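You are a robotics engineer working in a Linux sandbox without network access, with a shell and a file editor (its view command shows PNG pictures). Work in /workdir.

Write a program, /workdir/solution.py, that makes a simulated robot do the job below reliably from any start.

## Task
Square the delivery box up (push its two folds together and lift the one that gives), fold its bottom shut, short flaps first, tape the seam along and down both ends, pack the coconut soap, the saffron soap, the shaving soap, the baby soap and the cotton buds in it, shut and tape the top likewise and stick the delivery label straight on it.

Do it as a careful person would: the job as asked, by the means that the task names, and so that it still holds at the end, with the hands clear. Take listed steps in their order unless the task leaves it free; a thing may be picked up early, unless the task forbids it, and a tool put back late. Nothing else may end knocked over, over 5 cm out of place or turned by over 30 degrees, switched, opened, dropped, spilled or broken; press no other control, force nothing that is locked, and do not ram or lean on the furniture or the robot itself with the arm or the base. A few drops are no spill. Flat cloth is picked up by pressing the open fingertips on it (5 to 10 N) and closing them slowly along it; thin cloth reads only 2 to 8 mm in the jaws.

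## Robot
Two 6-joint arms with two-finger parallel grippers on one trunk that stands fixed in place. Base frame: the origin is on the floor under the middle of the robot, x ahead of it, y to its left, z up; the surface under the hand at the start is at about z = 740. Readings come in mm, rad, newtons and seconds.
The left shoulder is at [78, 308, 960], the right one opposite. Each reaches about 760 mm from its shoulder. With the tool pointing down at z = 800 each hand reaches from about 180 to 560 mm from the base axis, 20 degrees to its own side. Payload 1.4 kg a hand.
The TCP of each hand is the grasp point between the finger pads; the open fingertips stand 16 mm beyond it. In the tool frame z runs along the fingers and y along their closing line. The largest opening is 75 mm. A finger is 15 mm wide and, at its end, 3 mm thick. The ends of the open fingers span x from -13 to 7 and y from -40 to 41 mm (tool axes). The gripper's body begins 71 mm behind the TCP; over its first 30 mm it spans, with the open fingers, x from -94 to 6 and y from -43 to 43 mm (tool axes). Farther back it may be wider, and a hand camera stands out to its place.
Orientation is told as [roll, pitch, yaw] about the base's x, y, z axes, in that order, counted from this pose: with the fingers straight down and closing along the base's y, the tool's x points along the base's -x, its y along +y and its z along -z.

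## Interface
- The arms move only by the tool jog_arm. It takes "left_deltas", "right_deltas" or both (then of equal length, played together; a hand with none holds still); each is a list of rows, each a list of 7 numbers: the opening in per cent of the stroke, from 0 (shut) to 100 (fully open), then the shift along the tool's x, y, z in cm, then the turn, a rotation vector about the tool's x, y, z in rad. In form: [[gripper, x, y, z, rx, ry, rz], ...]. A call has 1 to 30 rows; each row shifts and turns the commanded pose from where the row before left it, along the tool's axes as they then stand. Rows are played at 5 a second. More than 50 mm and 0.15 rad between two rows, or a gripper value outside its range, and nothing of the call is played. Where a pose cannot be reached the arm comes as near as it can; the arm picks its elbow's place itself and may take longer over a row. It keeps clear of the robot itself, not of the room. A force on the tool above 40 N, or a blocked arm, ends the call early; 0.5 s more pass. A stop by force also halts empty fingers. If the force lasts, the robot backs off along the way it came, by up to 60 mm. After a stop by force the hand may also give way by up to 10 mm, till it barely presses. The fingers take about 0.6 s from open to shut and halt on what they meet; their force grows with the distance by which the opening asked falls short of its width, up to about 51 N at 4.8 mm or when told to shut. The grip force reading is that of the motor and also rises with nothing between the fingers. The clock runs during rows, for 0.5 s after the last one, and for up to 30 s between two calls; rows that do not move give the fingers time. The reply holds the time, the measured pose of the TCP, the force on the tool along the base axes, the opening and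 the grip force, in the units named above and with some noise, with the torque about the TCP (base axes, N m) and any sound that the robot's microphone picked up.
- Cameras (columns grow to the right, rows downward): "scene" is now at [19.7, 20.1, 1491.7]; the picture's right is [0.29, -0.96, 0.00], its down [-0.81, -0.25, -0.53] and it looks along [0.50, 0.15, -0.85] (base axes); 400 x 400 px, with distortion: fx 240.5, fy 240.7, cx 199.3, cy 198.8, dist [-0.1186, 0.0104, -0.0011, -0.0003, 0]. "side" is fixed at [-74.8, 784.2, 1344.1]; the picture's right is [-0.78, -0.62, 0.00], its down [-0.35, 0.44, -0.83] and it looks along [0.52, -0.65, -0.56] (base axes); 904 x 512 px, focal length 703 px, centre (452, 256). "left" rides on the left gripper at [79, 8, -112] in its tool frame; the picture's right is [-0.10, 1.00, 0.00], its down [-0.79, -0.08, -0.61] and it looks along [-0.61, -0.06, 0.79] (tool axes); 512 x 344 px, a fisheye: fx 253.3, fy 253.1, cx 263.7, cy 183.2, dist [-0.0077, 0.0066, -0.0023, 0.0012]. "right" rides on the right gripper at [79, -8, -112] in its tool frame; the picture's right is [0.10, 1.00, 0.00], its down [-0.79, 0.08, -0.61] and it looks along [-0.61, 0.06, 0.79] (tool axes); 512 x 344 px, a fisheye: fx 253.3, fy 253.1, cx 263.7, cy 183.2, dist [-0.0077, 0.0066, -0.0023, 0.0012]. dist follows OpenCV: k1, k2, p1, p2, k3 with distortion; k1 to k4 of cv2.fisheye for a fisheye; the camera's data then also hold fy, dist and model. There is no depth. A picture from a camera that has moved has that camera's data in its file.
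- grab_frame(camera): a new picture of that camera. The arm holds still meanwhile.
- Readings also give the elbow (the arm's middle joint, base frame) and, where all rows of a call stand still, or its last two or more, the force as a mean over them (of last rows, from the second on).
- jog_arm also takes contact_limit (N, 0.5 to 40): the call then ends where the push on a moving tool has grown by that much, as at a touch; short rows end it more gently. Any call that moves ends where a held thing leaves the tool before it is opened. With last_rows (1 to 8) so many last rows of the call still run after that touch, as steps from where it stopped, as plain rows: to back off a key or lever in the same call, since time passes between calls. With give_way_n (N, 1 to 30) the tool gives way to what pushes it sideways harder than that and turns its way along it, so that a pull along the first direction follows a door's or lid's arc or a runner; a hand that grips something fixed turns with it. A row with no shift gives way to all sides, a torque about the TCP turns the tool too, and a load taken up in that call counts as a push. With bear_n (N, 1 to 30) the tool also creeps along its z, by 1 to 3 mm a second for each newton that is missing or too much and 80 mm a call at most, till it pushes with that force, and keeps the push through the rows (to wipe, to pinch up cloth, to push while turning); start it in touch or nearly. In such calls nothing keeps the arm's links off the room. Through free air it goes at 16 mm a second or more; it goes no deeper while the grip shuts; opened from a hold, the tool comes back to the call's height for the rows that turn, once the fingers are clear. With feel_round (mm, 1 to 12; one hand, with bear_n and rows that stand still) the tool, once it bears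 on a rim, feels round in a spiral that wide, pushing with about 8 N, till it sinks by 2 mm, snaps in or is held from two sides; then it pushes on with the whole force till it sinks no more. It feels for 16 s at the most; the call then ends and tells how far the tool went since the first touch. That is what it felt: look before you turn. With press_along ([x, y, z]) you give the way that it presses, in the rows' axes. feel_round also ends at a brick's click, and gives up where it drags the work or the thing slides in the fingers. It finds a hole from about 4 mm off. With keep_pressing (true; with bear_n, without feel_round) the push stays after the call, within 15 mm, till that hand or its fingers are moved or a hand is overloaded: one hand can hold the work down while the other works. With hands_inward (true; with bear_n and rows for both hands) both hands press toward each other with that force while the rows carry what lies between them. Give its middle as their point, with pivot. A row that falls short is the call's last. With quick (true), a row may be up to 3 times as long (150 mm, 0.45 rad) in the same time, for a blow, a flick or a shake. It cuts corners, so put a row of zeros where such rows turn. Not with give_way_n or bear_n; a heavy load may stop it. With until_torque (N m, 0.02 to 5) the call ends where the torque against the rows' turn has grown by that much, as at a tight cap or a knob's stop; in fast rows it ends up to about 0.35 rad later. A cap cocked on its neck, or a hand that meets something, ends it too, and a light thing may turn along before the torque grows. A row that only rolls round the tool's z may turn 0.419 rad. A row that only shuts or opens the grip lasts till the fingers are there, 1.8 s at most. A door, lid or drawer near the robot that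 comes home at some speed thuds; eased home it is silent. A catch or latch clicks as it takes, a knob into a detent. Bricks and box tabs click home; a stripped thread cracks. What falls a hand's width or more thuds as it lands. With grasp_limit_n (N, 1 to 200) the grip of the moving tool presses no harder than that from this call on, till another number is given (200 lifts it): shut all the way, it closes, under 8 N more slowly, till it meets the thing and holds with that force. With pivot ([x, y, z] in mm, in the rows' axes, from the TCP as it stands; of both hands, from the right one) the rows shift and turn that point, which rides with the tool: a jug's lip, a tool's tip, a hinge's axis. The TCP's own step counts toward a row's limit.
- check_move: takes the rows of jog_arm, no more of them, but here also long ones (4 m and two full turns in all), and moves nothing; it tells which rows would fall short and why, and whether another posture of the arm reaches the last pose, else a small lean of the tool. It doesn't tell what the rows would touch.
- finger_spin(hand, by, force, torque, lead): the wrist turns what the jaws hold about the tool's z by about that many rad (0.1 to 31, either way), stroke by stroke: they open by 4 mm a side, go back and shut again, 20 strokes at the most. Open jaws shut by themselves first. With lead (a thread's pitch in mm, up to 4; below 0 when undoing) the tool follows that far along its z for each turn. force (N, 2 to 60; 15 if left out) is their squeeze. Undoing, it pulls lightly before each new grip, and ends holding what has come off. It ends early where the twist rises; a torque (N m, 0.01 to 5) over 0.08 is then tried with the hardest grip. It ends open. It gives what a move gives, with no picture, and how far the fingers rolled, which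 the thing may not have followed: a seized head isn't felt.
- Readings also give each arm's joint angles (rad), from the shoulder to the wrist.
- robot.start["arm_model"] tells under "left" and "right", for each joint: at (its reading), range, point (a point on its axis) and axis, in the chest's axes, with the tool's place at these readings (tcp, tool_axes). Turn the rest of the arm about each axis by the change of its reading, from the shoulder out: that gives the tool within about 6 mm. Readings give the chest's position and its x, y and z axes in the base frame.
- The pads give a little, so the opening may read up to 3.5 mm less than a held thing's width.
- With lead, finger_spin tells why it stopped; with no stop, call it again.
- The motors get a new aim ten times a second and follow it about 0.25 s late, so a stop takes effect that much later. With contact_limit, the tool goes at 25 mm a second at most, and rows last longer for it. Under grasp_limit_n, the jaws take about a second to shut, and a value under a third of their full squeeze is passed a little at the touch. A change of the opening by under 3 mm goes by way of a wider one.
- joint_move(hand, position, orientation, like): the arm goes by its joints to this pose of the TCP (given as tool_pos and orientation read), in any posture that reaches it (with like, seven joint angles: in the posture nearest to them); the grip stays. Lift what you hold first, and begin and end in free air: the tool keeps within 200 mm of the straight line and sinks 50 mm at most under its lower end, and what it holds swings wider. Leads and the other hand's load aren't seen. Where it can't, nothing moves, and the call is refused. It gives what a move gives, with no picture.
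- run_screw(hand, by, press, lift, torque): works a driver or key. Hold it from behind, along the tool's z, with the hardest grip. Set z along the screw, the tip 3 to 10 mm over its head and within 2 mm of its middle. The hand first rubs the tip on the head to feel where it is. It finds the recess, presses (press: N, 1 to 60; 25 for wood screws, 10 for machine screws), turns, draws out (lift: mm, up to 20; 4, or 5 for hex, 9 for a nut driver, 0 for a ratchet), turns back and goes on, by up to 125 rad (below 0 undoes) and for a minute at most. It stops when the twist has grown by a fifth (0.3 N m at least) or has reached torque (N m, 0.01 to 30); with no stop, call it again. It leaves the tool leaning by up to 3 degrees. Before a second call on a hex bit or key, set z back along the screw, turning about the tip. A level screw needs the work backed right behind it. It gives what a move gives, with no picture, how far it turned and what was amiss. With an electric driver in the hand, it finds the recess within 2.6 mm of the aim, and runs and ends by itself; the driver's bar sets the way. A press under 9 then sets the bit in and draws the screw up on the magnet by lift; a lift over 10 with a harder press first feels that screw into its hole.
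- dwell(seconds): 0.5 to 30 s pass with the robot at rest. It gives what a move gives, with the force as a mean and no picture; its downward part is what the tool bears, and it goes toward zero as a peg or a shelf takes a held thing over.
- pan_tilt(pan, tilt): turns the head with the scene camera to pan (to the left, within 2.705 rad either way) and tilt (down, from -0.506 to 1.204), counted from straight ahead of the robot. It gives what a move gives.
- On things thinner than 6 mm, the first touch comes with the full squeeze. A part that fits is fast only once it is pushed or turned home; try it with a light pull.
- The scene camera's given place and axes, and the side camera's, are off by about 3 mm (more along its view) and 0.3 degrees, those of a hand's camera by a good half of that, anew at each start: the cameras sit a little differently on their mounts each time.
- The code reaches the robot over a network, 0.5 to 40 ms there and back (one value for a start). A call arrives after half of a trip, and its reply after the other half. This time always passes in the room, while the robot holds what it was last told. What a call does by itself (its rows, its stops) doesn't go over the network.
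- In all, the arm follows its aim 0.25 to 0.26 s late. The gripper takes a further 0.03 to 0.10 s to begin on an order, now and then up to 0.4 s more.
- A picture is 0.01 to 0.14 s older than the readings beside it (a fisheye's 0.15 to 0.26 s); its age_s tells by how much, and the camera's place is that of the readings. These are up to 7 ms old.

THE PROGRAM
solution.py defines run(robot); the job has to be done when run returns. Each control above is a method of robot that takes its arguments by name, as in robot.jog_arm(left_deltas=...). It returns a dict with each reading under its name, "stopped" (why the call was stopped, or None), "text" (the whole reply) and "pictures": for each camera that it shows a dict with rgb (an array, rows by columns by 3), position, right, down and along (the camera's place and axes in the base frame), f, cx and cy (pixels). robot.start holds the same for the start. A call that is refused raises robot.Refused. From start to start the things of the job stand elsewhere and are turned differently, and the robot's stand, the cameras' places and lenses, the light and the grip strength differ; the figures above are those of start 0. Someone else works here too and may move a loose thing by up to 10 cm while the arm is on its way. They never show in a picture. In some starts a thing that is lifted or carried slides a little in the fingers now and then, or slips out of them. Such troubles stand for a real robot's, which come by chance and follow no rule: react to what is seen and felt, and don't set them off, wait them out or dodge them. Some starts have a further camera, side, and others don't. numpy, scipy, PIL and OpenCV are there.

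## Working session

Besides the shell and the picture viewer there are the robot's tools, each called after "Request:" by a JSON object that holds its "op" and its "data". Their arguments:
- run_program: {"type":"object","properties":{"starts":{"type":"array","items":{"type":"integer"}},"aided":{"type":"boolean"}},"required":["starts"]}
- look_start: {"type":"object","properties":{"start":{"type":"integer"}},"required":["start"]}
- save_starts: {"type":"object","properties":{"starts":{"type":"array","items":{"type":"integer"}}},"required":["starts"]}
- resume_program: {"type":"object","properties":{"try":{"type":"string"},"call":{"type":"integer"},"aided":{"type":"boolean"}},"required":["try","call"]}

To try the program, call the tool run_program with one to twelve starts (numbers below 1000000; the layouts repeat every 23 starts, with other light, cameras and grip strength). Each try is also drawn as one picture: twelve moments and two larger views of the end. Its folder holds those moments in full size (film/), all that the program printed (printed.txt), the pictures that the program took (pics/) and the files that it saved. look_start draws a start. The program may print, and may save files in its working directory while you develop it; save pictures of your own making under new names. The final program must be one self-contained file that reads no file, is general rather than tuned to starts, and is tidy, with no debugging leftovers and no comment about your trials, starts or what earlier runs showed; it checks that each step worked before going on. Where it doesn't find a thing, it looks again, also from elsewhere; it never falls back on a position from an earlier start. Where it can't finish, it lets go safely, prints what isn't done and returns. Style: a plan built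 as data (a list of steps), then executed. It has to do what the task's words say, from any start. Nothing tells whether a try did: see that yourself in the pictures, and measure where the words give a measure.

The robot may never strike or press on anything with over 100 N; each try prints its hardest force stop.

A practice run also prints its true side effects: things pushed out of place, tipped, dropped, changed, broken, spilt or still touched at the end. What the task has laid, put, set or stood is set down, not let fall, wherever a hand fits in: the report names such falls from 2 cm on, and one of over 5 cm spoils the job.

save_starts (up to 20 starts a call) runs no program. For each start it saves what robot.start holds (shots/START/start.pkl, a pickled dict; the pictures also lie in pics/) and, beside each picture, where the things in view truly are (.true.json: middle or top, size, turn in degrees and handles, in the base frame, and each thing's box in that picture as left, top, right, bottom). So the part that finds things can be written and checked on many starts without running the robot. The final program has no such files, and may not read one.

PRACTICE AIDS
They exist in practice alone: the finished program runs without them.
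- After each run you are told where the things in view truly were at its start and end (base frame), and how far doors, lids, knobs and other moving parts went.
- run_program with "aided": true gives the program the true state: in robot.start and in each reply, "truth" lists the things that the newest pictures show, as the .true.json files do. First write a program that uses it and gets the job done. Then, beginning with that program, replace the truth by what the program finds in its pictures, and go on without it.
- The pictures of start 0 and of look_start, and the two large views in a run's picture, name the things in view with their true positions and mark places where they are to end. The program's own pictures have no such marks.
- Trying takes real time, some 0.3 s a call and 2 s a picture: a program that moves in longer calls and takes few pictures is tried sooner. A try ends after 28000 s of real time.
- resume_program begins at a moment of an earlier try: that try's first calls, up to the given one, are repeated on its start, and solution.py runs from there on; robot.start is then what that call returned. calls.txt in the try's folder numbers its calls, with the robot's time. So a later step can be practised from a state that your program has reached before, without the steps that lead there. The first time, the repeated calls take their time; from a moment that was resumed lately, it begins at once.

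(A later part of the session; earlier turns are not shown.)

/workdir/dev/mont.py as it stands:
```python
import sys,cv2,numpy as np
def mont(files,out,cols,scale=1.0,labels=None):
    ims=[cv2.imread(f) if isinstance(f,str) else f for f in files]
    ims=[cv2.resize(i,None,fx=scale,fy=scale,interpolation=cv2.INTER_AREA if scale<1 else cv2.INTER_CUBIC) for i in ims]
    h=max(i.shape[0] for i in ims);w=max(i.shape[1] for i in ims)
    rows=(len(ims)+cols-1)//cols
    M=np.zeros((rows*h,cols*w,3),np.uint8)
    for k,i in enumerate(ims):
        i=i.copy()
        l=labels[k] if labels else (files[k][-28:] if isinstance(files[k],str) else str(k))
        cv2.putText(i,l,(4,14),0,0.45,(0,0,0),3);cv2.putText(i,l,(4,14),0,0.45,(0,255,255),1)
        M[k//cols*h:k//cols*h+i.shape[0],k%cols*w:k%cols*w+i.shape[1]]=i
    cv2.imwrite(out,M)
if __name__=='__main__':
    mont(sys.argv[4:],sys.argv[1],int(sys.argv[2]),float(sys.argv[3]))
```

```bash
cd /workdir && cat dev/y.py; cat solution.py
```

```text
"""experiments on top of Rig"""
import sys; sys.path.insert(0,'/workdir/dev')
import x as OLD
from x import pickle,os,glob,json,boxstate,load_view,mont,rectify,grid,layout_blocks,PARK
from d_rig import *
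class XRig(Rig):
    n=0
    def call(s,control,**kw):
        r=Rig.call(s,control,**kw); s.n+=1
        if 't' in r: s.t=r['t']; s.last={k:v for k,v in r.items() if k not in('pictures','truth')}
        for t in r.get('truth',[]): s.truth[t['name']]=t
        odd=[l for l in r['text'].split('\n') if not l.startswith(('t:','left_','right_','chest','head','taken','stops so far')) and 'joints allow' not in l]
        if odd or r['stopped']: print('!',s.n,control,r['stopped'] or odd)
        return r
    def look(s,c): return View(s.call('grab_frame',camera=c)['pictures'][c])
    def save(s,name,**kw):
        d=dict(s.__dict__); d.pop('robot'); d['kw']=kw
        pickle.dump(d,open(f'/workdir/dev/ck_{name}.pkl','wb')); print('CK',name,os.path.basename(os.getcwd()),s.n)
def begin(robot,ck=None,lay=4):
    g=XRig(robot); g.truth={}; OLD.cal4()
    d=pickle.load(open(f'/workdir/dev/ck_{ck}.pkl','rb')) if ck else {}
    if 'arms' in d:
        g.__dict__.update(d)
        if 't' in robot.start:
            for a in g.arms.values(): a.read(robot.start)
        return g
    g.things['stuff']=layout_blocks(pickle.load(open('/workdir/dev/layouts.pkl','rb'))[lay])[2:]+[block(np.eye(4),(690,0,740),(900,500,1010))]
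    for h,a in g.arms.items():
        a.zeros,a.stand=OLD.CAL[h]
        if d: a.command=d['cmd'][h]; a.opening=d['grip'][h]*.75; g.n=d['n']
        a.aim=Aim(a.tool())
    return g
def state(g,cams=('side',),say=True):
    s=OLD.state(g,cams,say)
    if s:
        g.fl={**getattr(g,'fl',{}),**s[2]}; g.things['box']=list(carton(s[0],s[1],g.fl).values()); g.B=s[0]; g.corner=s[1]
    return s
def tips(g): print('   ',*[f'{h} {a.tip().round(1)} {a.push().round(1)}' for h,a in g.arms.items()])
def quarter(g,T,xy,hx,hz,off=(0,0),f=4,p0={'left':70,'right':60},de=55,cams=('side',)):
    c=T[:3,3].copy(); yaw=heading(T[:3,1])-np.pi/2
    def W(h,d,out,f,lift=0):
        s=SIDE[h]; u=d/90; z=740+hx*np.sin(d*DEG)+hz*np.cos(d*DEG)+lift
        B=flat_pose(*(c[:2]*(1-u)+vec(*xy)*u),yaw*(1-u),z)@pose(R=rot(Y,d*DEG))
        return tip_at(apply(B,vec(off[0],s*(73.6+out+4),off[1])),B[:3,:3]@rot(Y,-p0[h]*DEG)@rot(X,-s*de*DEG)@aimed(0,0,-90*DEG),-s*B[:3,1]*f)
    for a in g.arms.values(): a.opening=75
    g.travel(**{h:W(h,0,20,0,10) for h in SIDE})
    g.follow(6,**{h:[W(h,0,0,0),W(h,0,0,f)] for h in SIDE}); state(g,cams); tips(g)
    g.follow(10,**{h:[W(h,d,0,f,10) for d in range(0,46,5)] for h in SIDE}); state(g,cams); tips(g)
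    g.follow(10,**{h:[W(h,d,0,f,10) for d in range(50,91,5)]+[W(h,90,0,f,0)] for h in SIDE}); state(g,cams); tips(g)
    g.follow(6,**{h:[W(h,90,0,0),W(h,90,25,0,10)] for h in SIDE}); return state(g,cams)
def upright(g):
    """level frame at the table under the box's middle, x ahead; and hinge height of the short flaps"""
    B=g.B; return flat_pose(*B[:2,3],wrap(heading(B[:3,0]),np.pi),B[2,3])
def short_way(F,e,R,thetas,dy=0):
    W=[]
    for th in thetas:
        r=np.interp(th,[0,90,140],[50,42,36]); t=th*DEG
        W.append(tip_at(apply(F,[e*(101.8-r*np.sin(t)+5*np.cos(t)),dy,47+r*np.cos(t)+4*np.sin(t)]),R))
    return W
def plan_short(g,F,corner,top=135):
    C=carton(F,corner,{('front',1):-10*DEG,('back',1):-10*DEG}); blocks=g.blocks(['box'])+[b for k,b in C.items() if k in ('front','back','left','right',('front',1),('back',1))]
    res=[]
    for e in (1,-1):
        def P(v): return {h:(e*SIDE[h],aimed(-SIDE[h]*p[0]*DEG,p[1]*DEG,SIDE[h]*p[2]*DEG),SIDE[h]*p[3]) for h,p in zip(SIDE,(v[:4],v[4:]))}
        def score(v,floor):
            s=99;B=[]
            for h,p in P(v).items():
                W=short_way(F,p[0],p[1],(-30,45,90,top),p[2]); s=min(s,g.ease(h,W,blocks,0,floor=floor))
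                if s<=floor: return s
                B.append(g.arms[h].body(np.array([g.arms[h].posture_for(w.pose)[0] for w in W]),0))
            return min(s,min((cdist(p,q)-B[0][1][:,None]-B[1][1]).min() for p,q in zip(B[0][0],B[1][0]))-20)
        s,v=best_choice(score,(0,0,-150,-35)*2,(150,55,150,35)*2,tries=900); print(e,round(s),v.round(0),end=' | '); res.append((s,P(v)))
    print(); return max(res,key=lambda r:r[0])[1]
class Fake:
    start=pickle.load(open('/workdir/shots/4/start.pkl','rb'))
LAY=pickle.load(open('/workdir/dev/layouts.pkl','rb'))
SPIRAL=[(-22,75,0,0),(-6,60,0,0),(8,51,1,1),(20,42,1.5,2),(30,30,1.5,3),(37,15,0.5,3.5),(38,0,0,3.5),(36,-20,0,3),(34,-42,0,3)]
def spiral(F,e,R,dy=0,S=SPIRAL): return [tip_at(apply(F,[e*(101.8-u),dy,47+w]),R,F[:3,:3]@vec(-e*fx,0,-fz)) for u,w,fx,fz in S]
def plan_one(g,F,e):
    C=carton(F,g.corner); blocks=g.blocks(['box'])+[b for k,b in C.items() if k in ('front','back',('front',1),('back',1))]
    res=[]
    for h in SIDE:
        o=g.other(h); bes=o.body(o.posture())
        R=lambda p:aimed(-SIDE[h]*p[0]*DEG,p[1]*DEG,SIDE[h]*p[2]*DEG)
        def score(p,floor):
            W=spiral(F,e,R(p)); s=g.ease(h,W[::4],blocks,0,bes,floor)
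            return s if s<floor else min(s,15+g.ease(h,W[-1:],[C['left'],C['right']],0))
        s,v=best_choice(score,(0,0,-150),(150,55,150),tries=250); print(h,e,round(s),v.round(0),end=' | '); res.append((s,h,R(v)))
    print(); return max(res,key=lambda r:r[0])[1:]
def arcway(F,e,R,thetas,f=4.5,dy=0,r=59):
    n=F[:3,:3]@vec(-e,0,-1); cs=[R@vec(a,b,0) for a in (-7,7) for b in (-3,3)]; W=[]
    for th in thetas:
        t=th*DEG; nn=F[:3,:3]@vec(-e*np.cos(t),0,-np.sin(t)); c=max(cs,key=lambda c:c@n); c=c-F[:3,1]*(c@F[:3,1])
        off=1.8+max(0,11.5*np.sin(30*DEG-t)); u,w=r*np.sin(t)-off*np.cos(t),r*np.cos(t)+off*np.sin(t)
        W.append(tip_at(apply(F,[e*(101.8-u),dy,47+w])-c,R,-Z*f))
    return W
def foldway(F,e,R,thetas,dy=0,r=52):
    n=F[:3,:3]@vec(-e,0,-1); c=max([R@vec(a,b,0) for a in (-7,7) for b in (-3,3)],key=lambda c:c@n); c=c-F[:3,1]*(c@F[:3,1]); W=[]
    for th in thetas:
        t=th*DEG; rr=np.interp(th,[0,60,90,135],[r+4,r,r-8,r]); u,w=rr*np.sin(t)-1.8*np.cos(t),rr*np.cos(t)+1.8*np.sin(t)
        W.append(tip_at(apply(F,[e*(101.8-u),dy,47+w])-c,R,F[:3,:3]@vec(-e*np.cos(t),0,-np.sin(t))*np.interp(th,[0,35],[0,2.4])))
    return W
def plan_held(g,F,e,mode='pinch',tries=500):
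    C=carton(F); others=g.blocks(['box']); res=[]
    for h in SIDE:
        o=g.other(h).hand; s=SIDE[o]; side='back' if s>0 else 'front'
        R=lambda p:rot(X,-SIDE[h]*p[0]*DEG)@rot(Y,-p[1]*DEG)@aimed(0,0,SIDE[h]*p[2]*DEG)
        def H(p):
            if mode=='pinch': return F@pose((0,s*71.8,50.6),rot(X,-s*0*DEG))@pose((p[4],0,58),rot(Y,-p[5]*DEG)@aimed(0,0))
            return tip_at(apply(F,(-e*112,s*p[7],30)),rot(X,-s*p[4]*DEG)@rot(Y,-p[5]*DEG)@aimed(0,0,s*p[6]*DEG)).pose
        def score(p,floor):
            if mode=='pinch': v=g.ease(o,[H(p)],others,0,None,floor,list(C.values()))
            else: v=min(g.ease(o,[H(p)],others,0,None,floor),30+3*g.ease(o,[H(p)],list(C.values()),0,None,floor))
            if v<=floor: return v
            W=foldway(F,e,R(p),(-25,45,90,135),p[3]*SIDE[h]); bes=g.arms[o].body(g.arms[o].posture_for(H(p))[0],0)
            v=min(v,g.ease(h,W,others,0,bes,floor))
            if v<=floor: return v
            return min(v,18+g.ease(h,W,[C['front',1],C['back',1],C['left'],C['right']],0))
        lo,hi=((-85,-20),(85,80)) if mode=='pinch' else ((0,-30,-120,-10),(80,80,120,10))
        sc,v=best_choice(score,(-20,-20,-120,-20)+lo,(40,60,120,20)+hi,tries=tries); print(h,e,round(sc),v.round(0),end=' | '); res.append((sc,h,R(v),v[3]*SIDE[h],H(v)))
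    print(); return max(res,key=lambda r:r[0])[1:]
def foldway(F,e,R,thetas,dy=0,r=54,give=7):
    n=F[:3,:3]@vec(-e,0,-1); c=max([R@vec(a,b,0) for a in (-7,7) for b in (-3,3)],key=lambda c:c@n); c=c-F[:3,1]*(c@F[:3,1]); W=[]
    for th in thetas:
        t=th*DEG; f=np.interp(th,[0,15],[0,3.0]); u,w=r*np.sin(t)-1.8*np.cos(t)+give*f*np.cos(t)*(1 if th<90 else .5),r*np.cos(t)+1.8*np.sin(t)
        W.append(tip_at(apply(F,[e*(101.8-u),dy,47+w])-c,R,F[:3,:3]@vec(-e*np.cos(t),0,-np.sin(t))*f))
    return W
def plan_held(g,F,e,tries=500,hands=SIDE):
    C=carton(F); others=g.blocks(['box']); res=[]
    for h in hands:
        o=g.other(h).hand; s=SIDE[o]; side='back' if s>0 else 'front'
        R=lambda p:rot(X,-SIDE[h]*p[0]*DEG)@rot(Y,-p[1]*DEG)@aimed(0,0,SIDE[h]*p[2]*DEG)
        H=lambda p:F@pose((p[4],s*71.8,50.6+58),rot(Y,-p[5]*DEG)@aimed(0,0))
        def score(p,floor):
            v=g.ease(o,[H(p)],others,50,None,floor,list(C.values()))
            if v<=floor: return v
            v=min(v,10+g.ease(o,[H(p)],[C['left',1],C['right',1]],50))
            if v<=floor: return v
            W=foldway(F,e,R(p),(-25,45,90,135),p[3]*SIDE[h]); bes=g.arms[o].body(g.arms[o].posture_for(H(p))[0],0)
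            v=min(v,g.ease(h,W,others,0,bes,floor))
            if v<=floor: return v
            return min(v,18+g.ease(h,W,[C['front',1],C['back',1],C['left'],C['right']],0))
        sc,v=best_choice(score,(-20,-20,-120,-20,-85,-20),(40,60,120,20,85,80),tries=tries); print(h,e,round(sc),v.round(0),end=' | '); res.append((sc,h,R(v),v[3]*SIDE[h],H(v)))
    print(); return max(res,key=lambda r:r[0])[1:]
def pairway(F,h,thetas,half=71.8,hz=50.6,lean=35,pitch=20,roll=0,f=3.5,r=50,dx=0):
    s=SIDE[h]; R=F[:3,:3]@rot(X,-s*lean*DEG)@rot(Y,-pitch*DEG)@aimed(0,0,s*roll*DEG); W=[]
    for th in thetas:
        ff=f
        if isinstance(th,tuple): th,ff=th
        t=th*DEG; n=F[:3,:3]@vec(0,-s*np.cos(t),-np.sin(t)); c=max([R@vec(a,b,0) for a in (-7,7) for b in (-3,3)],key=lambda c:c@n)@n
        W.append(tip_at(apply(F,[dx,s*(half-r*np.sin(t)),hz+r*np.cos(t)])-n*(c+1.8),R,n*np.interp(th,[0,15],[0,ff])))
    return W
def pair_aim(F,h,R,th,f,half=71.8,hz=50.6,r=56,dx=0):
    s=SIDE[h]; t=th*DEG; n=F[:3,:3]@vec(0,-s*np.cos(t),-np.sin(t)); c=max([R@vec(a,b,0) for a in (-7,7) for b in (-3,3)],key=lambda c:c@n)@n
    return tip_at(apply(F,[dx,s*(half-r*np.sin(t)),hz+r*np.cos(t)])-n*(c+1.8),R,n*f),n
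def pair_fold(g,F,R,thetas,f0=0,say=True,**kw):
    f={h:f0 for h in R}
    for th in thetas:
        A={h:pair_aim(F,h,R[h],th,f[h],**kw) for h in R}
        g.follow(6,**{h:A[h][0] for h in R})
        for h in R: f[h]=max(0,g.arms[h].push()@A[h][1])
        if say: print('    ',th,*[f"{(g.arms[h].tip()-apply(A[h][0].pose,TIP)).round()} {g.arms[h].push().round(1)} f={f[h]:.1f}" for h in R])
def pair_R(F,lean=35,pitch=20,roll=0): return {h:F[:3,:3]@rot(X,-s*lean*DEG)@rot(Y,-pitch*DEG)@aimed(0,0,s*roll*DEG) for h,s in SIDE.items()}
FB=hand_balls(0)[:2*len(FINGER_BALLS)]
def faim(H,R,th,r,f=0):
    t=th*DEG; n=H[:3,:3]@vec(np.cos(t),0,-np.sin(t)); a=H[:3,:3]@vec(np.sin(t),0,np.cos(t))
    c=(FB[:,:3]-TIP)@R.T; on=(c@a+r<FLAP+3); d=(c@n+FB[:,3])[on].max()
    return tip_at(H[:3,3]+a*r-n*(d+1.8),R,n*f),d,n
def hinges(F,kind):
    half,hz,base=(101.8,47,0) if kind=='short' else (71.8,50.6,np.pi/2)
    return dict(zip(SIDE,sorted([F@pose(R=rot(Z,base+k*np.pi))@pose((-half,0,hz)) for k in (0,1)],key=lambda H:-H[1,3])))
def fR(H,h,p,th,top):
    u=np.interp(th,(-20,45,90,top+1),(0,.5,.85,1)); sg=SIDE[h]
    return H[:3,:3]@rot(Y,-(p[0]+u*(p[2]-p[0]))*DEG)@rot(X,sg*(p[1]+u*(p[3]-p[1]))*DEG)@aimed(0,0,sg*p[4]*DEG)
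def plan_pair(g,F,kind,top,tries=1200):
    C=carton(F); fixed=g.blocks(['box']); Hs=hinges(F,kind); side=[C['front',1],C['back',1]] if kind=='short' else []
    def score(v,floor):
        s=99;B=[]
        for h,p in zip(SIDE,(v[:5],v[5:])):
            W=[]
            for th in (-20,45,90,top):
                T,d,n=faim(Hs[h],fR(Hs[h],h,p,th,top),th,52); W.append(T.pose); s=min(s,2*(19-d))
            s=min(s,g.ease(h,W,fixed,0,floor=floor))
            if s<=floor: return s
            if side: s=min(s,8+g.ease(h,W,side,0))
            if s<=floor: return s
            B.append(g.arms[h].body(np.array([g.arms[h].posture_for(w)[0] for w in W]),0))
        return min(s,min((cdist(p,q)-B[0][1][:,None]-B[1][1]).min() for p,q in zip(B[0][0],B[1][0]))-12)
    s,v=best_choice(score,(0,-20,-10,-20,-170)*2,(50,60,40,50,170)*2,tries=tries,enough=22); print(kind,round(s),v.round(0))
    P=dict(zip(SIDE,(v[:5],v[5:])))
    return lambda h,th,f=0,r=52:faim(Hs[h],fR(Hs[h],h,P[h],th,top),th,r,f)
def servo(g,W,thetas,f0=0,fmax=99,say=True):
    f={h:f0 for h in SIDE}
    for th in thetas:
        A={h:W(h,th,f[h]) for h in SIDE}
        g.follow(6,**{h:A[h][0] for h in SIDE})
        for h in SIDE: f[h]=min(fmax,max(0,g.arms[h].push()@A[h][2]))
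        if say: print('    ',th,*[f"{(g.arms[h].tip()-apply(A[h][0].pose,TIP)).round()} {g.arms[h].push().round(1)} f={f[h]:.1f}" for h in SIDE])
def yawto(g,psi,xy=None):
    F=upright(g); p0=heading(F[:3,0]); xy=F[:2,3] if xy is None else vec(*xy)
    def W(h,u,out,f):
        s=SIDE[h]; B=flat_pose(*(F[:2,3]*(1-u)+xy*u),p0*(1-u)+psi*DEG*u,F[2,3])
        return tip_at(apply(B,(0,s*(77+out),0)),rot(X,-s*55*DEG)@rot(Y,-25*DEG)@aimed(0,0),-s*B[:3,1]*f)
    g.travel(**{h:W(h,0,20,0) for h in SIDE})
    g.follow(6,**{h:[W(h,0,0,0)]+[W(h,u,0,3) for u in np.linspace(0,1,8)]+[W(h,1,0,0),W(h,1,20,0)] for h in SIDE})
def carry(g,B0,B1,half,f=7,wall=73.6,span=(60,25),tries=600,cams=()):
    """B: frame at the box's middle, y across the gripped walls"""
    fixed=g.blocks(['box']); corners=np.array([(a,b,c) for a in(-1,1) for b in (-1,1) for c in (-1,1)])*half
    def at(u,lift):
        B=blend(B0,B1,u); return shifted(B,Z*(TABLE+lift-apply(B,corners)[:,2].min()))
    def W(v,h,B,out=0,f=0):
        s=SIDE[h]; p=v[2:5] if s>0 else v[5:]
        R=rot(Y,-p[0]*DEG)@rot(X,-s*p[1]*DEG)@aimed(0,0,np.sign(p[2])*90*DEG)
        return tip_at(apply(B,vec(v[0],s*(wall+out+7*np.cos(p[1]*DEG)),v[1])),B[:3,:3]@R,-s*B[:3,1]*f)
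    Bs=[at(u,0) for u in (0,1,.5)]
    def score(v,floor):
        s=99;Q=[]
        for h in SIDE:
            w=[W(v,h,B) for B in Bs]; s=min(s,g.ease(h,w,fixed,75,floor=floor))
            if s<=floor: return s
            for B,a in zip(Bs,w): s=min(s,g.ease(h,[a],fixed[:1],75,touched=[(B,vec(*half))]))
        return s
    s,v=best_choice(score,(-span[0],-span[1])+(-20,35,-1)*2,span+(110,70,1)*2,tries=tries,enough=25); print('carry',round(s),v.round(0))
    for a in g.arms.values(): a.opening=75
    g.travel(**{h:W(v,h,at(0,5),20) for h in SIDE})
    g.follow(6,**{h:[W(v,h,at(0,0)),W(v,h,at(0,0),0,f)] for h in SIDE})
    g.follow(12,**{h:[W(v,h,at(u,10),0,f) for u in np.linspace(0,1,13)] for h in SIDE})
    g.follow(6,**{h:[W(v,h,at(1,0),0,f),W(v,h,at(1,0)),W(v,h,at(1,5),20)] for h in SIDE})
def pinch_carry(g,F0,F1,ks=(1,3)):
    fixed=g.blocks(['box']); res=[]
    for h in SIDE:
        for k,(half,hz) in enumerate(((101.8,47),(71.8,50.6))*2):
            for flip in (90,-90)*(k in ks):
                G=lambda p:pose(R=rot(Z,k*np.pi/2))@pose((-half,p[0],hz+58),rot(X,p[1]*DEG)@aimed(0,0,flip*DEG))
                def score(p,floor): return g.ease(h,[shifted(blend(F0,F1,u),Z*z)@G(p) for u,z in((0,35),(1,35),(.5,12))],fixed,50,floor=floor)
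                s,v=best_choice(score,(-25,-60),(25,60),tries=40); res.append((s,h,G(v),k,v))
    s,h,G,k,v=max(res,key=lambda r:r[0]); print('pinch',round(s),h,k,v)
    g.arms[h].opening=50; g.travel(**{h:shifted(F0@G,Z*35)}); g.follow(**{h:F0@G}); g.grip(**{h:0})
    g.follow(12,0.07,**{h:[shifted(blend(F0,F1,u),Z*14)@G for u in np.linspace(0,1,10)]+[F1@G]}); g.grip(**{h:40}); g.follow(**{h:shifted(F1@G,Z*35)})
    g.things['box']=list(carton(F1).values()); g.travel(**{h:PARK[h]})
def plan_open(g,F,kind,top,gap=50):
    Hs=hinges(F,kind); fixed=g.blocks(['box'])
    def W(h,th,f=0,r=52): return faim(Hs[h],Hs[h][:3,:3]@rot(Y,-np.interp(th,(0,90,top+1),(60,45,36))*DEG)@aimed(0,0),th,r,f)
    print('open',[round(g.ease(h,[W(h,t)[0]],fixed,gap)) for h in SIDE for t in (-20,45,90,top)])
    return W
def state(g,cams=('side',),say=True):
    s=OLD.state(g,cams,say)
    if not s and 'delivery box' in g.truth:
        t=g.truth['delivery box']; B=flat_pose(*t['centre'][:2],t['yaw']*DEG,t['centre'][2])@pose((0,71.8,0))
        s=(B,g.corner,{(n.split()[2],1 if 'bottom' in n else -1):o['now']*DEG for n,o in g.truth.items() if n.endswith('flap')}); print('few',B[:3,3],t['yaw'],{k:v/DEG for k,v in s[2].items()})
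    if s:
        g.fl={**getattr(g,'fl',{}),**s[2]}; g.things['box']=list(carton(s[0],s[1],g.fl).values()); g.B=s[0]; g.corner=s[1]
    return s
GG=OLD.GG; ROLLER=vec(141,-50,0)
GUNB=np.vstack([beads((-140,-17.5,0,17),(-35,-17.5,0,17),5),[(38+27*np.cos(a),8+27*np.sin(a),0,31) for a in np.arange(6)*np.pi/3],(100,-32,0,28),beads((134,-42,-14,17),(134,-42,14,17),3)])
RAT=apply(inv(GG),ROLLER)
def take_gun(g,lay=4):
    l=LAY[lay]; G=flat_pose(*l['gun'][:2],l['gun'][2]*DEG,769); T=G@GG@pose(R=rot(X,18*DEG)); a=g.arms['right']
    a.opening=45; g.travel(right=T@pose((0,0,-60))); g.follow(right=T); g.grip(right=0); print('gun gap',a.gap)
    a.carry(3.86,(81,-21,-3),np.c_[apply(inv(GG),GUNB[:,:3]),GUNB[:,3]]); g.things['stuff']=g.things['stuff'][:1]+g.things['stuff'][3:]
    g.follow(right=shifted(T,vec(-40,0,90))); g.gunT=T
def gaim(F,x,z,pitch,push=(0,0,0),y=0): return Aim(F@OLD.gunat((x,y,z),pitch),F[:3,:3]@vec(*push),RAT)
def tape_point(s,out=0):
    """s: way along the tape from the middle of the top (negative: far); gives roller centre, inward normal"""
    a=abs(s); r=12.5; e=-np.sign(s) or 1
    if a<=103.6: p,t=vec(a,52.4),0
    elif a<=123.6: p,t=vec(103.6,52.4),(a-103.6)/20*np.pi/2
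    else: p,t=vec(103.6,52.4-(a-123.6)),np.pi/2
    n=vec(np.sin(t),np.cos(t)); p=p+n*(r+out)
    return e*p[0],p[1],-vec(e*n[0],0,n[1])
def taim(F,s,pitch,f=0,out=0,pull=0):
    x,z,n=tape_point(s,out); return gaim(F,x,z,pitch,n*f+np.cross(Y,n)*pull)
def roller(g,F): a=g.arms['right']; print('    roller',apply(inv(F)@a.tool(),RAT).round(1),a.push(RAT).round(1),'left',apply(inv(F),g.arms['left'].tip()).round(1),g.arms['left'].push().round(1))
def plan_hold(g,F,ways,xr=(-80,-30)):
    r=g.arms['right']; bes=r.body(np.array([r.posture_for(w.pose)[0] for w in ways]),25); bes=(bes[0],np.tile(bes[1],len(ways))); fixed=g.blocks(['box'])
    H=lambda p,z=0,f=(0,0,0):tip_at(apply(F,(p[0],0,52.4+z+7*np.sin(p[2]*DEG))),F[:3,:3]@aimed(p[1]*DEG,p[2]*DEG),F[:3,:3]@vec(*f))
    s,v=best_choice(lambda p,fl:g.ease('left',[H(p),H(p,60)],fixed,60,bes,fl),(xr[0],-50,20),(xr[1],10,70),tries=120); print('hold',round(s),v.round())
    return lambda *a:H(v,*a)
class Dry:
    """kinematic stand-in: goes where it is told"""
    def __init__(s,ck):
        d=pickle.load(open(f'/workdir/dev/ck_{ck}.pkl','rb')); s.T={h:a.command for h,a in d['arms'].items()}; s.gap={h:a.opening for h,a in d['arms'].items()}; s.t=0; s.start=s.reply(); XRig.save=lambda *a,**k:None
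    def reply(s):
        r=dict(t=s.t,stopped=None,text='t:')
        for h,T in s.T.items():
            r[h+'_tool_pos']=T[:3,3]; r[h+'_orientation']=Rotation.from_matrix(T[:3,:3]@np.diag([-1.,1,-1])).as_euler('xyz'); r[h+'_finger_gap']=s.gap[h]; r[h+'_finger_force']=0; r[h+'_joint angles']=joints_as_reading(h,inverse(h,T)[0])
        return r
    def jog_arm(s,**k):
        for h in SIDE:
            for row in k.get(h+'_deltas',[]): s.T[h]=s.T[h]@pose(vec(*row[1:4])*10,rot(row[4:],1)); s.gap[h]=row[0]*.75
        return s.reply()
    def dwell(s,seconds): return s.reply()
    def grab_frame(s,camera): return dict(stopped=None,text='t:',pictures={camera:Fake.start['pictures']['scene']})
CAMT=OLD.CAMT
def view_pose(g,h,target,az,el,dist,tries=200):
    o=g.other(h); bes=o.body(o.posture()); fixed=g.blocks()
    def P(v):
        d=level(v[0]*DEG)*np.cos(v[1]*DEG)+Z*np.sin(v[1]*DEG)
        return pose(target+d*v[2],tool_axes(-d,-Z)@rot(Z,v[3]*DEG)@rot(X,v[4]*DEG)@rot(Y,v[5]*DEG))@inv(CAMT[h])
    s,v=best_choice(lambda v,fl:g.ease(h,[P(v)],fixed,None,bes,fl),(az[0],el[0],dist[0],-120,-20,-25),(az[1],el[1],dist[1],120,0,25),tries=tries,enough=30); print('view',round(s),v.round())
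    return P(v)
def slide(g,h,aims,F=None,most=12,gain=1.0):
    a=g.arms[h]
    for A in aims:
        f=a.push(A.at)
        if A.push.any(): n=unit(A.push); f=f-n*(f@n)
        f=f*min(gain,most/max(1e-6,np.linalg.norm(f)))
        g.follow(6,**{h:Aim(A.pose,A.push+f,A.at)})
        if F is not None: print('    want',apply(inv(F)@A.pose,A.at).round(),'is',apply(inv(F)@a.tool(),A.at).round(1),(a.push(A.at)@F[:3,:3]).round(1))
def roll(g,F,aims,hold=None,most=12,gain=1.0):
    a=g.arms['right']; l=g.arms['left']
    for A in aims:
        f=a.push(A.at)
        if A.push.any(): n=unit(A.push); f=f-n*(f@n)
        f=A.push+f*min(gain,most/max(1e-6,np.linalg.norm(f)))
        w=dict(right=Aim(A.pose,f,A.at))
        if hold is not None: w['left']=Aim(hold.pose,hold.push-f*(1,1,0))
        g.follow(6,**w)
        print('    want',apply(inv(F)@A.pose,A.at).round(),'is',apply(inv(F)@a.tool(),A.at).round(),(a.push(A.at)@F[:3,:3]).round(1),*([] if hold is None else ['L',apply(inv(F),l.tip()).round(),(l.push()@F[:3,:3]).round()]))
def plan_hold2(g,F,ways):
    r=g.arms['right']; bes=r.body(np.array([r.posture_for(w.pose)[0] for w in ways]),25); bes=(bes[0],np.tile(bes[1],len(ways))); fixed=g.blocks(['box'])
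    H=lambda p,z=0,f=(0,0,0):tip_at(apply(F,(p[0],p[3],52.4+z+7*np.sin(p[2]*DEG))),F[:3,:3]@aimed(p[1]*DEG,p[2]*DEG,p[4]*DEG),F[:3,:3]@vec(*f))
    s,v=best_choice(lambda p,fl:g.ease('left',[H(p),H(p,40)],fixed,0,bes,fl),(0,-110,10,0,-90),(70,10,50,30,90),tries=300); print('hold',round(s),v.round())
    return lambda *a:H(v,*a)
def plan_hook(g,F,ways,tries=400,say=True):
    r=g.arms['right']; bes=r.body(np.array([r.posture_for(w.pose)[0] for w in ways]),25); bes=(bes[0],np.tile(bes[1],len(ways))); fixed=g.blocks(['box'])
    HB=hand_balls(0)
    def H(p,out=0,f=0):
        R=aimed(p[0]*DEG,p[1]*DEG,p[2]*DEG); c=(HB[:,:3]-TIP)@R.T+(0,8,30); on=(c[:,2]-HB[:,3]<58)&(c[:,1]-HB[:,3]<80); d=(HB[:,3]-c[:,0])[on]
        return tip_at(apply(F,(103.6+out+d.max(),8,30)),F[:3,:3]@R,-F[:3,0]*f),d.max()-(HB[:,3]-c[:,0])[HB[:,2]>0].max()
    def score(p,fl):
        A,bad=H(p); return min(g.ease('left',[A,H(p,15)[0]],fixed,0,bes,fl),60-20*bad)
    s,v=best_choice(score,(-150,0,-170),(-40,70,170),tries=tries)
    if say: print('hook',round(s),v.round())
    return (lambda *a:H(v,*a)[0]),s
FLANK=vec(7,0,-8)
def plan_edge(g,F,ways,tries=300,say=True):
    r=g.arms['right']; bes=r.body(np.array([r.posture_for(w.pose)[0] for w in ways]),25); bes=(bes[0],np.tile(bes[1],len(ways))); fixed=g.blocks(['box']); box=[(F,vec(103,73,52))]
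    def H(p,out=0,f=0):
        R=F[:3,:3]@rot(Y,-p[0]*DEG); n=R@-X
        return Aim(pose(apply(F,(101,4,50))-n*out,R@rot(X,-p[1]*DEG)@aimed(0,0,p[2]*DEG))@pose(-FLANK),n*f/np.cos(p[0]*DEG),FLANK)
    s,v=best_choice(lambda p,fl:g.ease('left',[H(p),H(p,20)],fixed,0,bes,fl,box),(15,-10,-30),(45,55,30),tries=tries)
    if say: print('edge',round(s),v.round())
    return (lambda *a:H(v,*a)),s
def roll(g,F,aims,hold=None):
    a=g.arms['right']; l=g.arms['left']
    for A in aims:
        w=dict(right=A)
        if hold is not None: w['left']=hold(abs(A.push@F[:3,0]))
        g.feel(**w)
        print('  ',apply(inv(F)@A.pose,A.at).round(),apply(inv(F)@a.tool(),A.at).round(),(a.push(A.at,unit(A.push) if A.push.any() else None)@F[:3,:3]).round(1),*([] if hold is None else ['L',apply(inv(F)@l.tool(),w['left'].at).round(),(l.push(w['left'].at)@F[:3,:3]).round()]))
import sys; sys.path.insert(0,'/workdir/dev')
from y import *
def run(robot):
    g=begin(robot,'taped'); cams=('side','scene'); F=upright(g); a=g.arms['right']; T=g.gunT
    g.travel(right=shifted(T,vec(-10,-10,50))); g.follow(6,right=shifted(T,Z*8)); g.feel(right=shifted(T,Z*2)); a.carry(); g.follow(right=T); g.grip(right=45); g.follow(right=T@pose((0,0,-50)))
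    g.things['stuff']=layout_blocks(LAY[4])[2:]+[block(np.eye(4),(690,0,740),(900,500,1010))]
    g.travel(right=PARK['right']); state(g,cams); print(g.truth.get('red tape gun'),LAY[4]['gun']); g.save('back')
    B0=flat_pose(*F[:2,3],heading(F[:3,0]),826); B1=flat_pose(410,100,0,826)@pose(R=rot(Y,90*DEG))
    carry(g,B0,B1,(103.6,73.6,86.5),f=6); state(g,cams); g.things['box']=[(flat_pose(410,100,0,843.6),vec(86.5,73.6,103.6))]
    B0=flat_pose(410,100,0,843.6); carry(g,B0,B0@pose(R=rot(Y,90*DEG)),(86.5,73.6,103.6),f=6); state(g,cams)
    g.things['box']=[(flat_pose(410,100,0,826),vec(103.6,73.6,86.5))]; g.travel(**PARK); state(g,cams); g.save('flipped')
    for az,el in (((170,190),(70,89)),((200,250),(10,30)),((250,290),(0,20))):
        g.travel(right=view_pose(g,'right',vec(295,-135,815),az,el,(150,220),600)); g.look('right')
```

```bash
cd /workdir && cat dev/x.py
```

```text
"""experiment helpers (development only)"""
import sys,json,pickle,os,glob
sys.path.insert(0,'/workdir/src')
from a_geom import *
np.set_printoptions(precision=2,suppress=True,linewidth=200)
def load_view(png):
    d=json.load(open(png[:-4]+'.json')); d['rgb']=cv2.imread(png)[:,:,::-1].copy(); return View(d)
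class Bot:
    def __init__(s,robot,cmd=None):
        s.r=robot; s.last=robot.start; s.n=0; s.log=[]
        s.cmd={h:s.meas(h) for h in SIDE}; s.grip={h:100. for h in SIDE}
        s.truth={t['name']:t for t in robot.start.get('truth',[])}
    def save(s,name,**kw):
        pickle.dump(dict(cmd=s.cmd,grip=s.grip,n=s.n,kw=kw),open(f'/workdir/dev/ck_{name}.pkl','wb')); print('CK',name,os.path.basename(os.getcwd()),s.n)
    def load(s,name):
        d=pickle.load(open(f'/workdir/dev/ck_{name}.pkl','rb')); s.cmd=d['cmd'];s.grip=d['grip'];s.n=d['n']; return d['kw']
    def meas(s,h):
        return pose(s.last[h+'_tool_pos'],Rotation.from_euler('xyz',s.last[h+'_orientation']).as_matrix()@np.diag([-1.,1,-1]))
    def q(s,h): return joints_from_reading(h,s.last[h+'_joint angles'])
    def F(s,h): return np.array(s.last[h+'_wrist_force'])
    def call(s,name,**kw):
        r=getattr(s.r,name)(**kw); s.n+=1
        if 't' in r:
            s.last=r
        for t in r.get('truth',[]): s.truth[t['name']]=t
        odd=[l for l in r['text'].split('\n') if not l.startswith(('t:','left_','right_','chest','head','taken','stops so far')) and 'joints allow' not in l]
        if odd or r['stopped']: print('!',s.n,name,r['stopped'] or odd)
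        return r
    def rec(s,**kw):
        s.log.append(dict(n=s.n,cmd={h:s.cmd[h].copy() for h in SIDE},last={k:v for k,v in s.last.items() if k not in('pictures','truth','text')},**kw)); pickle.dump(s.log,open('log.pkl','wb'))
    def look(s,c):
        r=s.call('grab_frame',camera=c); s.rec(cam=c,pic=r['pictures'][c],truth=r.get('truth')); return View(r['pictures'][c])
    def play(s,paths,**kw):
        """paths: hand -> list of (T,grip)"""
        n=max(len(p) for p in paths.values())
        for i in range(0,n,30):
            a={}
            for h,p in paths.items():
                rows=[]
                for k in range(i,min(n,i+30)):
                    T,g=p[min(k,len(p)-1)]; D=inv(s.cmd[h])@T
                    rows.append([float(g),*map(float,D[:3,3]/10),*map(float,rotvec(D))]); s.cmd[h]=T; s.grip[h]=g
                a[h+'_deltas']=rows
            r=s.call('jog_arm',**a,**kw)
            if r['stopped'] or 'out of reach' in r['text']:
                for h in paths: s.cmd[h]=s.meas(h)
                s.rec(); return False
            s.rec()
        return True
    def go(s,step=25,turn=0.12,grip=None,joint=False,kw={},**t):
        t={h:([v] if isinstance(v,np.ndarray) else list(v)) for h,v in t.items()}
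        paths={h:[] for h in t}; cur={h:s.cmd[h] for h in t}
        for k in range(max(map(len,t.values()))):
            nxt={h:t[h][min(k,len(t[h])-1)] for h in t}
            for h in t:
                q,m=inverse(h,nxt[h])
                if m<0: print('UNREACHABLE',h,q,m)
            f={h:((lambda u,a=inverse(h,cur[h])[0],b=inverse(h,nxt[h])[0],h=h:forward(h,a+u*(b-a))) if joint else (lambda u,a=cur[h],b=nxt[h]:blend(a,b,u))) for h in t}
            n=1
            for h in t:
                P=[f[h](u) for u in np.linspace(0,1,11)]
                d=np.array([apart(a,b) for a,b in zip(P,P[1:])]).max(0)*10
                n=max(n,int(np.ceil(max(d[0]/step,d[1]/turn)-1e-6)))
            for h in t:
                g=s.grip[h] if grip is None else (grip.get(h,s.grip[h]) if isinstance(grip,dict) else grip)
                paths[h]+=[(f[h]((i+1)/n),g) for i in range(n)]
            cur=nxt
        return s.play(paths,**kw)
    def setgrip(s,kw={},**g): return s.play({h:[(s.cmd[h],v)]*2 for h,v in g.items()},**kw)
    def box(s):
        o=[]
        for n,t in sorted(s.truth.items()):
            if n=='delivery box': o.append(f"box {t['centre']} yaw {t['yaw']} tilt {t['tilt']}")
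            elif n.startswith('delivery box') and 'now' in t: o.append(''.join(w[0] for w in n.split()[2:])+f"={t['now']:.0f}")
        return ' '.join(o)
def rectify(v,T,xr,yr,res=1.0):
    xs=np.arange(xr[0],xr[1],res);ys=np.arange(yr[1],yr[0],-res)
    G=np.stack([*np.meshgrid(xs,ys),np.zeros((len(ys),len(xs)))],-1)
    uv=v.project(apply(T,G)).astype(np.float32)
    return cv2.remap(np.ascontiguousarray(v.rgb[:,:,::-1]),uv[...,0],uv[...,1],cv2.INTER_CUBIC)
def grid(im,xr,yr,res,step=50):
    for x in range(int(np.ceil(xr[0]/step))*step,xr[1],step):
        u=int((x-xr[0])/res); im[::4,u]=(0,255,255); cv2.putText(im,str(x),(u+2,im.shape[0]-4),0,0.4,(0,255,255))
    for y in range(int(np.ceil((yr[0]+1)/step))*step,yr[1],step):
        w=int((yr[1]-y)/res); im[w,::4]=(0,255,255); cv2.putText(im,str(y),(2,w-2),0,0.4,(0,255,255))
    return im
from mont import mont
CAL={}
def to_read(h,T):
    dq,D=CAL[h]; return forward(h,inverse(h,T@inv(D))[0]-dq)
def to_true(h,T):
    dq,D=CAL[h]; return forward(h,inverse(h,T)[0]+dq)@D
def tgo(b,**k):
    for h in SIDE:
        if h in k:
            L=[k[h]] if isinstance(k[h],np.ndarray) else k[h]
            for T in L:
                q,m=inverse(h,T)
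                if m<0: print('UNREACH true',h,q,m)
            k[h]=[to_read(h,T) for T in L]
    return b.go(**k)
PARK={h:pose((230,SIDE[h]*520,1030),aimed(SIDE[h]*0.9,0.5)) for h in SIDE}
COMP=1/vec(90,90,90,10,10,9)
LOAD={h:None for h in SIDE}
def setcal(h,dq,b):
    B=pose(arm_base(h)); CAL[h]=(vec(*dq)*DEG,B@pose(b[:3],rot(vec(*b[3:],0)*DEG,1))@inv(B))
def cal4():
    setcal('left',(0.24,0.5,-0.04,-2.65,-0.09,-0.25),(-11.8,-1,-0.55,0.29,-0.72))
    setcal('right',(-0.17,0.63,-0.09,-2.1,0.6,-4.1),(-9.7,0.8,-0.24,-0.15,-0.65))
def to_read(h,T):
    F=None
    if isinstance(T,tuple): T,F,at=(*T,vec(0,0,12))[:3]
    dq,B=CAL[h]; q,m=inverse(h,inv(B)@T); W=np.zeros(6)
    if F is not None: W+=np.r_[F,np.cross(T[:3,:3]@at,F)]/1000
    if LOAD[h]: F=Z*LOAD[h][0]; W+=np.r_[F,np.cross(T[:3,:3]@LOAD[h][1],F)]/1000
    if m<0: print('UNREACH true',h,q,m)
    return forward(h,q-dq+COMP*(jacobian(h,q).T@W))
def to_true(h,T):
    dq,B=CAL[h]; return B@forward(h,inverse(h,T)[0]+dq)
def tgo(b,**k):
    for h in SIDE:
        if h in k: k[h]=[to_read(h,T) for T in (k[h] if isinstance(k[h],list) else [k[h]])]
    return b.go(**k)
def tip(p,R): return pose(p,R)@pose((0,0,-16))
def tipof(b,h): return apply(to_true(h,b.meas(h)),[0,0,16])
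def sheet(run,cam='side',crop=None,cols=4,scale=1,sel=slice(None),out='view/a.jpg'):
    F=sorted(glob.glob(f'/workdir/runs/{run}*/pics/*_{cam}.png'))[sel]
    ims=[cv2.imread(f) for f in F]
    if crop: ims=[i[crop[1]:crop[3],crop[0]:crop[2]] for i in ims]
    mont(ims,'/workdir/'+out,cols,scale,[os.path.basename(f)[:-4] for f in F])
CAMT={h:pose((79,8*SIDE[h],-112),Rotation.from_matrix(np.column_stack([(-0.1*SIDE[h],1,0),(-0.79,-0.08*SIDE[h],-0.61),(-0.61,-0.06*SIDE[h],0.79)])).as_matrix()) for h in SIDE}
GG=pose((-48,-17.5,-5),tool_axes((0,0,-1),(0,-1,0)))
def gunat(p,pitch,yaw=0):
    R=rot(Z,yaw*DEG)@rot(Y,pitch*DEG)@np.column_stack([X,Z,-Y])
    return pose(p,R)@pose((-141,50,0))@GG
from b_model import *
def boxstate(things):
    """pose (z toward the bottom), corner, flaps from a truth list"""
    t={o['name'][13:]:o for o in things if o['name'].startswith('delivery box')}
    c=[(180-o['now'] if n.startswith('back') else o['now']) for n,o in t.items() if n.endswith('wall')]
    corner=np.mean(c)*DEG if c else 90*DEG
    fl={(n.split()[0],1 if 'bottom' in n else -1):o['now']*DEG for n,o in t.items() if n.endswith('flap')}
    B=carton(np.eye(4),corner,fl); W=wall_frames(corner); A=[];P=[]
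    for n,o in t.items():
        if n=='': A.append(B['front'][0][:3,3]);P.append(o['centre'])
        elif n.endswith('wall'): A.append(B[n.split()[0]][0][:3,3]);P.append(o['centre'])
        elif n.endswith('flap'):
            w=n.split()[0];e=1 if 'bottom' in n else -1
            A.append(apply(W[w],[0,-CARD/2,e*HALF_HEIGHT[w]]));P.append(o['pivot']);A.append(B[w,e][0][:3,3]);P.append(o['centre'])
    if len(A)<4: return None
    A,P=np.array(A),np.array(P); R=Rotation.align_vectors(P-P.mean(0),A-A.mean(0))[0].as_matrix()
    return pose(P.mean(0)-R@A.mean(0),R),corner,fl
def state(b,cams=('side',),say=True):
    b.truth={}
    for c in cams: b.look(c)
    s=boxstate(b.truth.values())
    if s and say: print(b.n,'box',s[0][:3,3].round(0),'x',s[0][:3,0].round(2),'z',s[0][:3,2].round(2),'c %.1f'%(s[1]/DEG),' '.join(f"{w[0]}{'b' if e>0 else 't'}={a/DEG:.0f}" for (w,e),a in sorted(s[2].items(),key=lambda k:(-k[0][1],k[0][0]))))
    return s
def force(b,h,at=(0,0,12)):
    """push of the tool from the joints' deflection"""
    q=inverse(h,b.meas(h))[0]; tau=(inverse(h,b.cmd[h])[0]-q)/COMP; J=jacobian(h,q); R=b.meas(h)[:3,:3]
    def A(at): return np.array([J.T@np.r_[f,np.cross(R@at,f)]/1000 for f in np.eye(3)]).T
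    if LOAD[h]: tau=tau-A(LOAD[h][1])@Z*LOAD[h][0]
    w=1/vec(1,1,1,.15,.15,.15); return np.linalg.lstsq(A(vec(*at))*w[:,None],tau*w,rcond=None)[0].round(1)
def quarter(b,T,xy,hx,hz,f=4,p0={'left':70,'right':50},be=35,cams=('side',),shear=0):
    """T: frame at the box's middle with y across the long walls"""
    c=T[:3,3].copy(); yaw=heading(T[:3,1])-np.pi/2
    def W(h,d,out,f,lift=0):
        s=SIDE[h]; u=d/90; z=740+hx*np.sin(d*DEG)+hz*np.cos(d*DEG)+lift
        B=flat_pose(*(c[:2]*(1-u)+vec(*xy)*u),yaw*(1-u),z)
        return (B@tip(vec(0,s*(73.6+out+4),0),rot(Y,-(p0[h]-d)*DEG)@rot(X,-s*(90-be)*DEG)@aimed(0,0,-90*DEG)),-s*B[:3,1]*f)
    tgo(b,joint=True,grip=100,**{h:W(h,0,40,0) for h in SIDE})
    tgo(b,step=6,**{h:[W(h,0,0,0),W(h,0,0,f)] for h in SIDE}); state(b,cams); print([(tipof(b,h),force(b,h)) for h in SIDE])
    tgo(b,step=10,**{h:[W(h,d,0,f,10) for d in range(0,46,5)] for h in SIDE}); state(b,cams)
    tgo(b,step=10,**{h:[W(h,d,0,f,10) for d in range(50,91,5)]+[W(h,90,0,f,0)] for h in SIDE}); state(b,cams)
    tgo(b,step=6,**{h:[W(h,90,0,0),W(h,90,40,0)] for h in SIDE}); return state(b,cams)
from c_body import *
def layout_blocks(l,goods=True):
    B=[(pose((500,0,690)),vec(500,1000,50)),block(np.eye(4),(-70,-430,835),(195,430,895)),(flat_pose(*l['feeder'][:2],l['feeder'][2]*DEG,777.5),vec(60,59,37.5))]
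    G=flat_pose(*l['gun'][:2],l['gun'][2]*DEG,769); B+=[block(G,(-153,-29,-15),(-20,-6,15)),block(G,(-20,-63,-29),(154,63,29))]
    S={'coconut soap':(76,30,52),'saffron soap':(76,30,52),'shaving soap':(56,34,40),'baby soap':(70,28,48),'cotton buds':(80,36,44)}
    if goods:
        for n,g in l['goods'].items(): B.append((flat_pose(g[0],g[1],g[2]*DEG,740+S[n][2]/2),vec(*S[n])/2))
    return B
```

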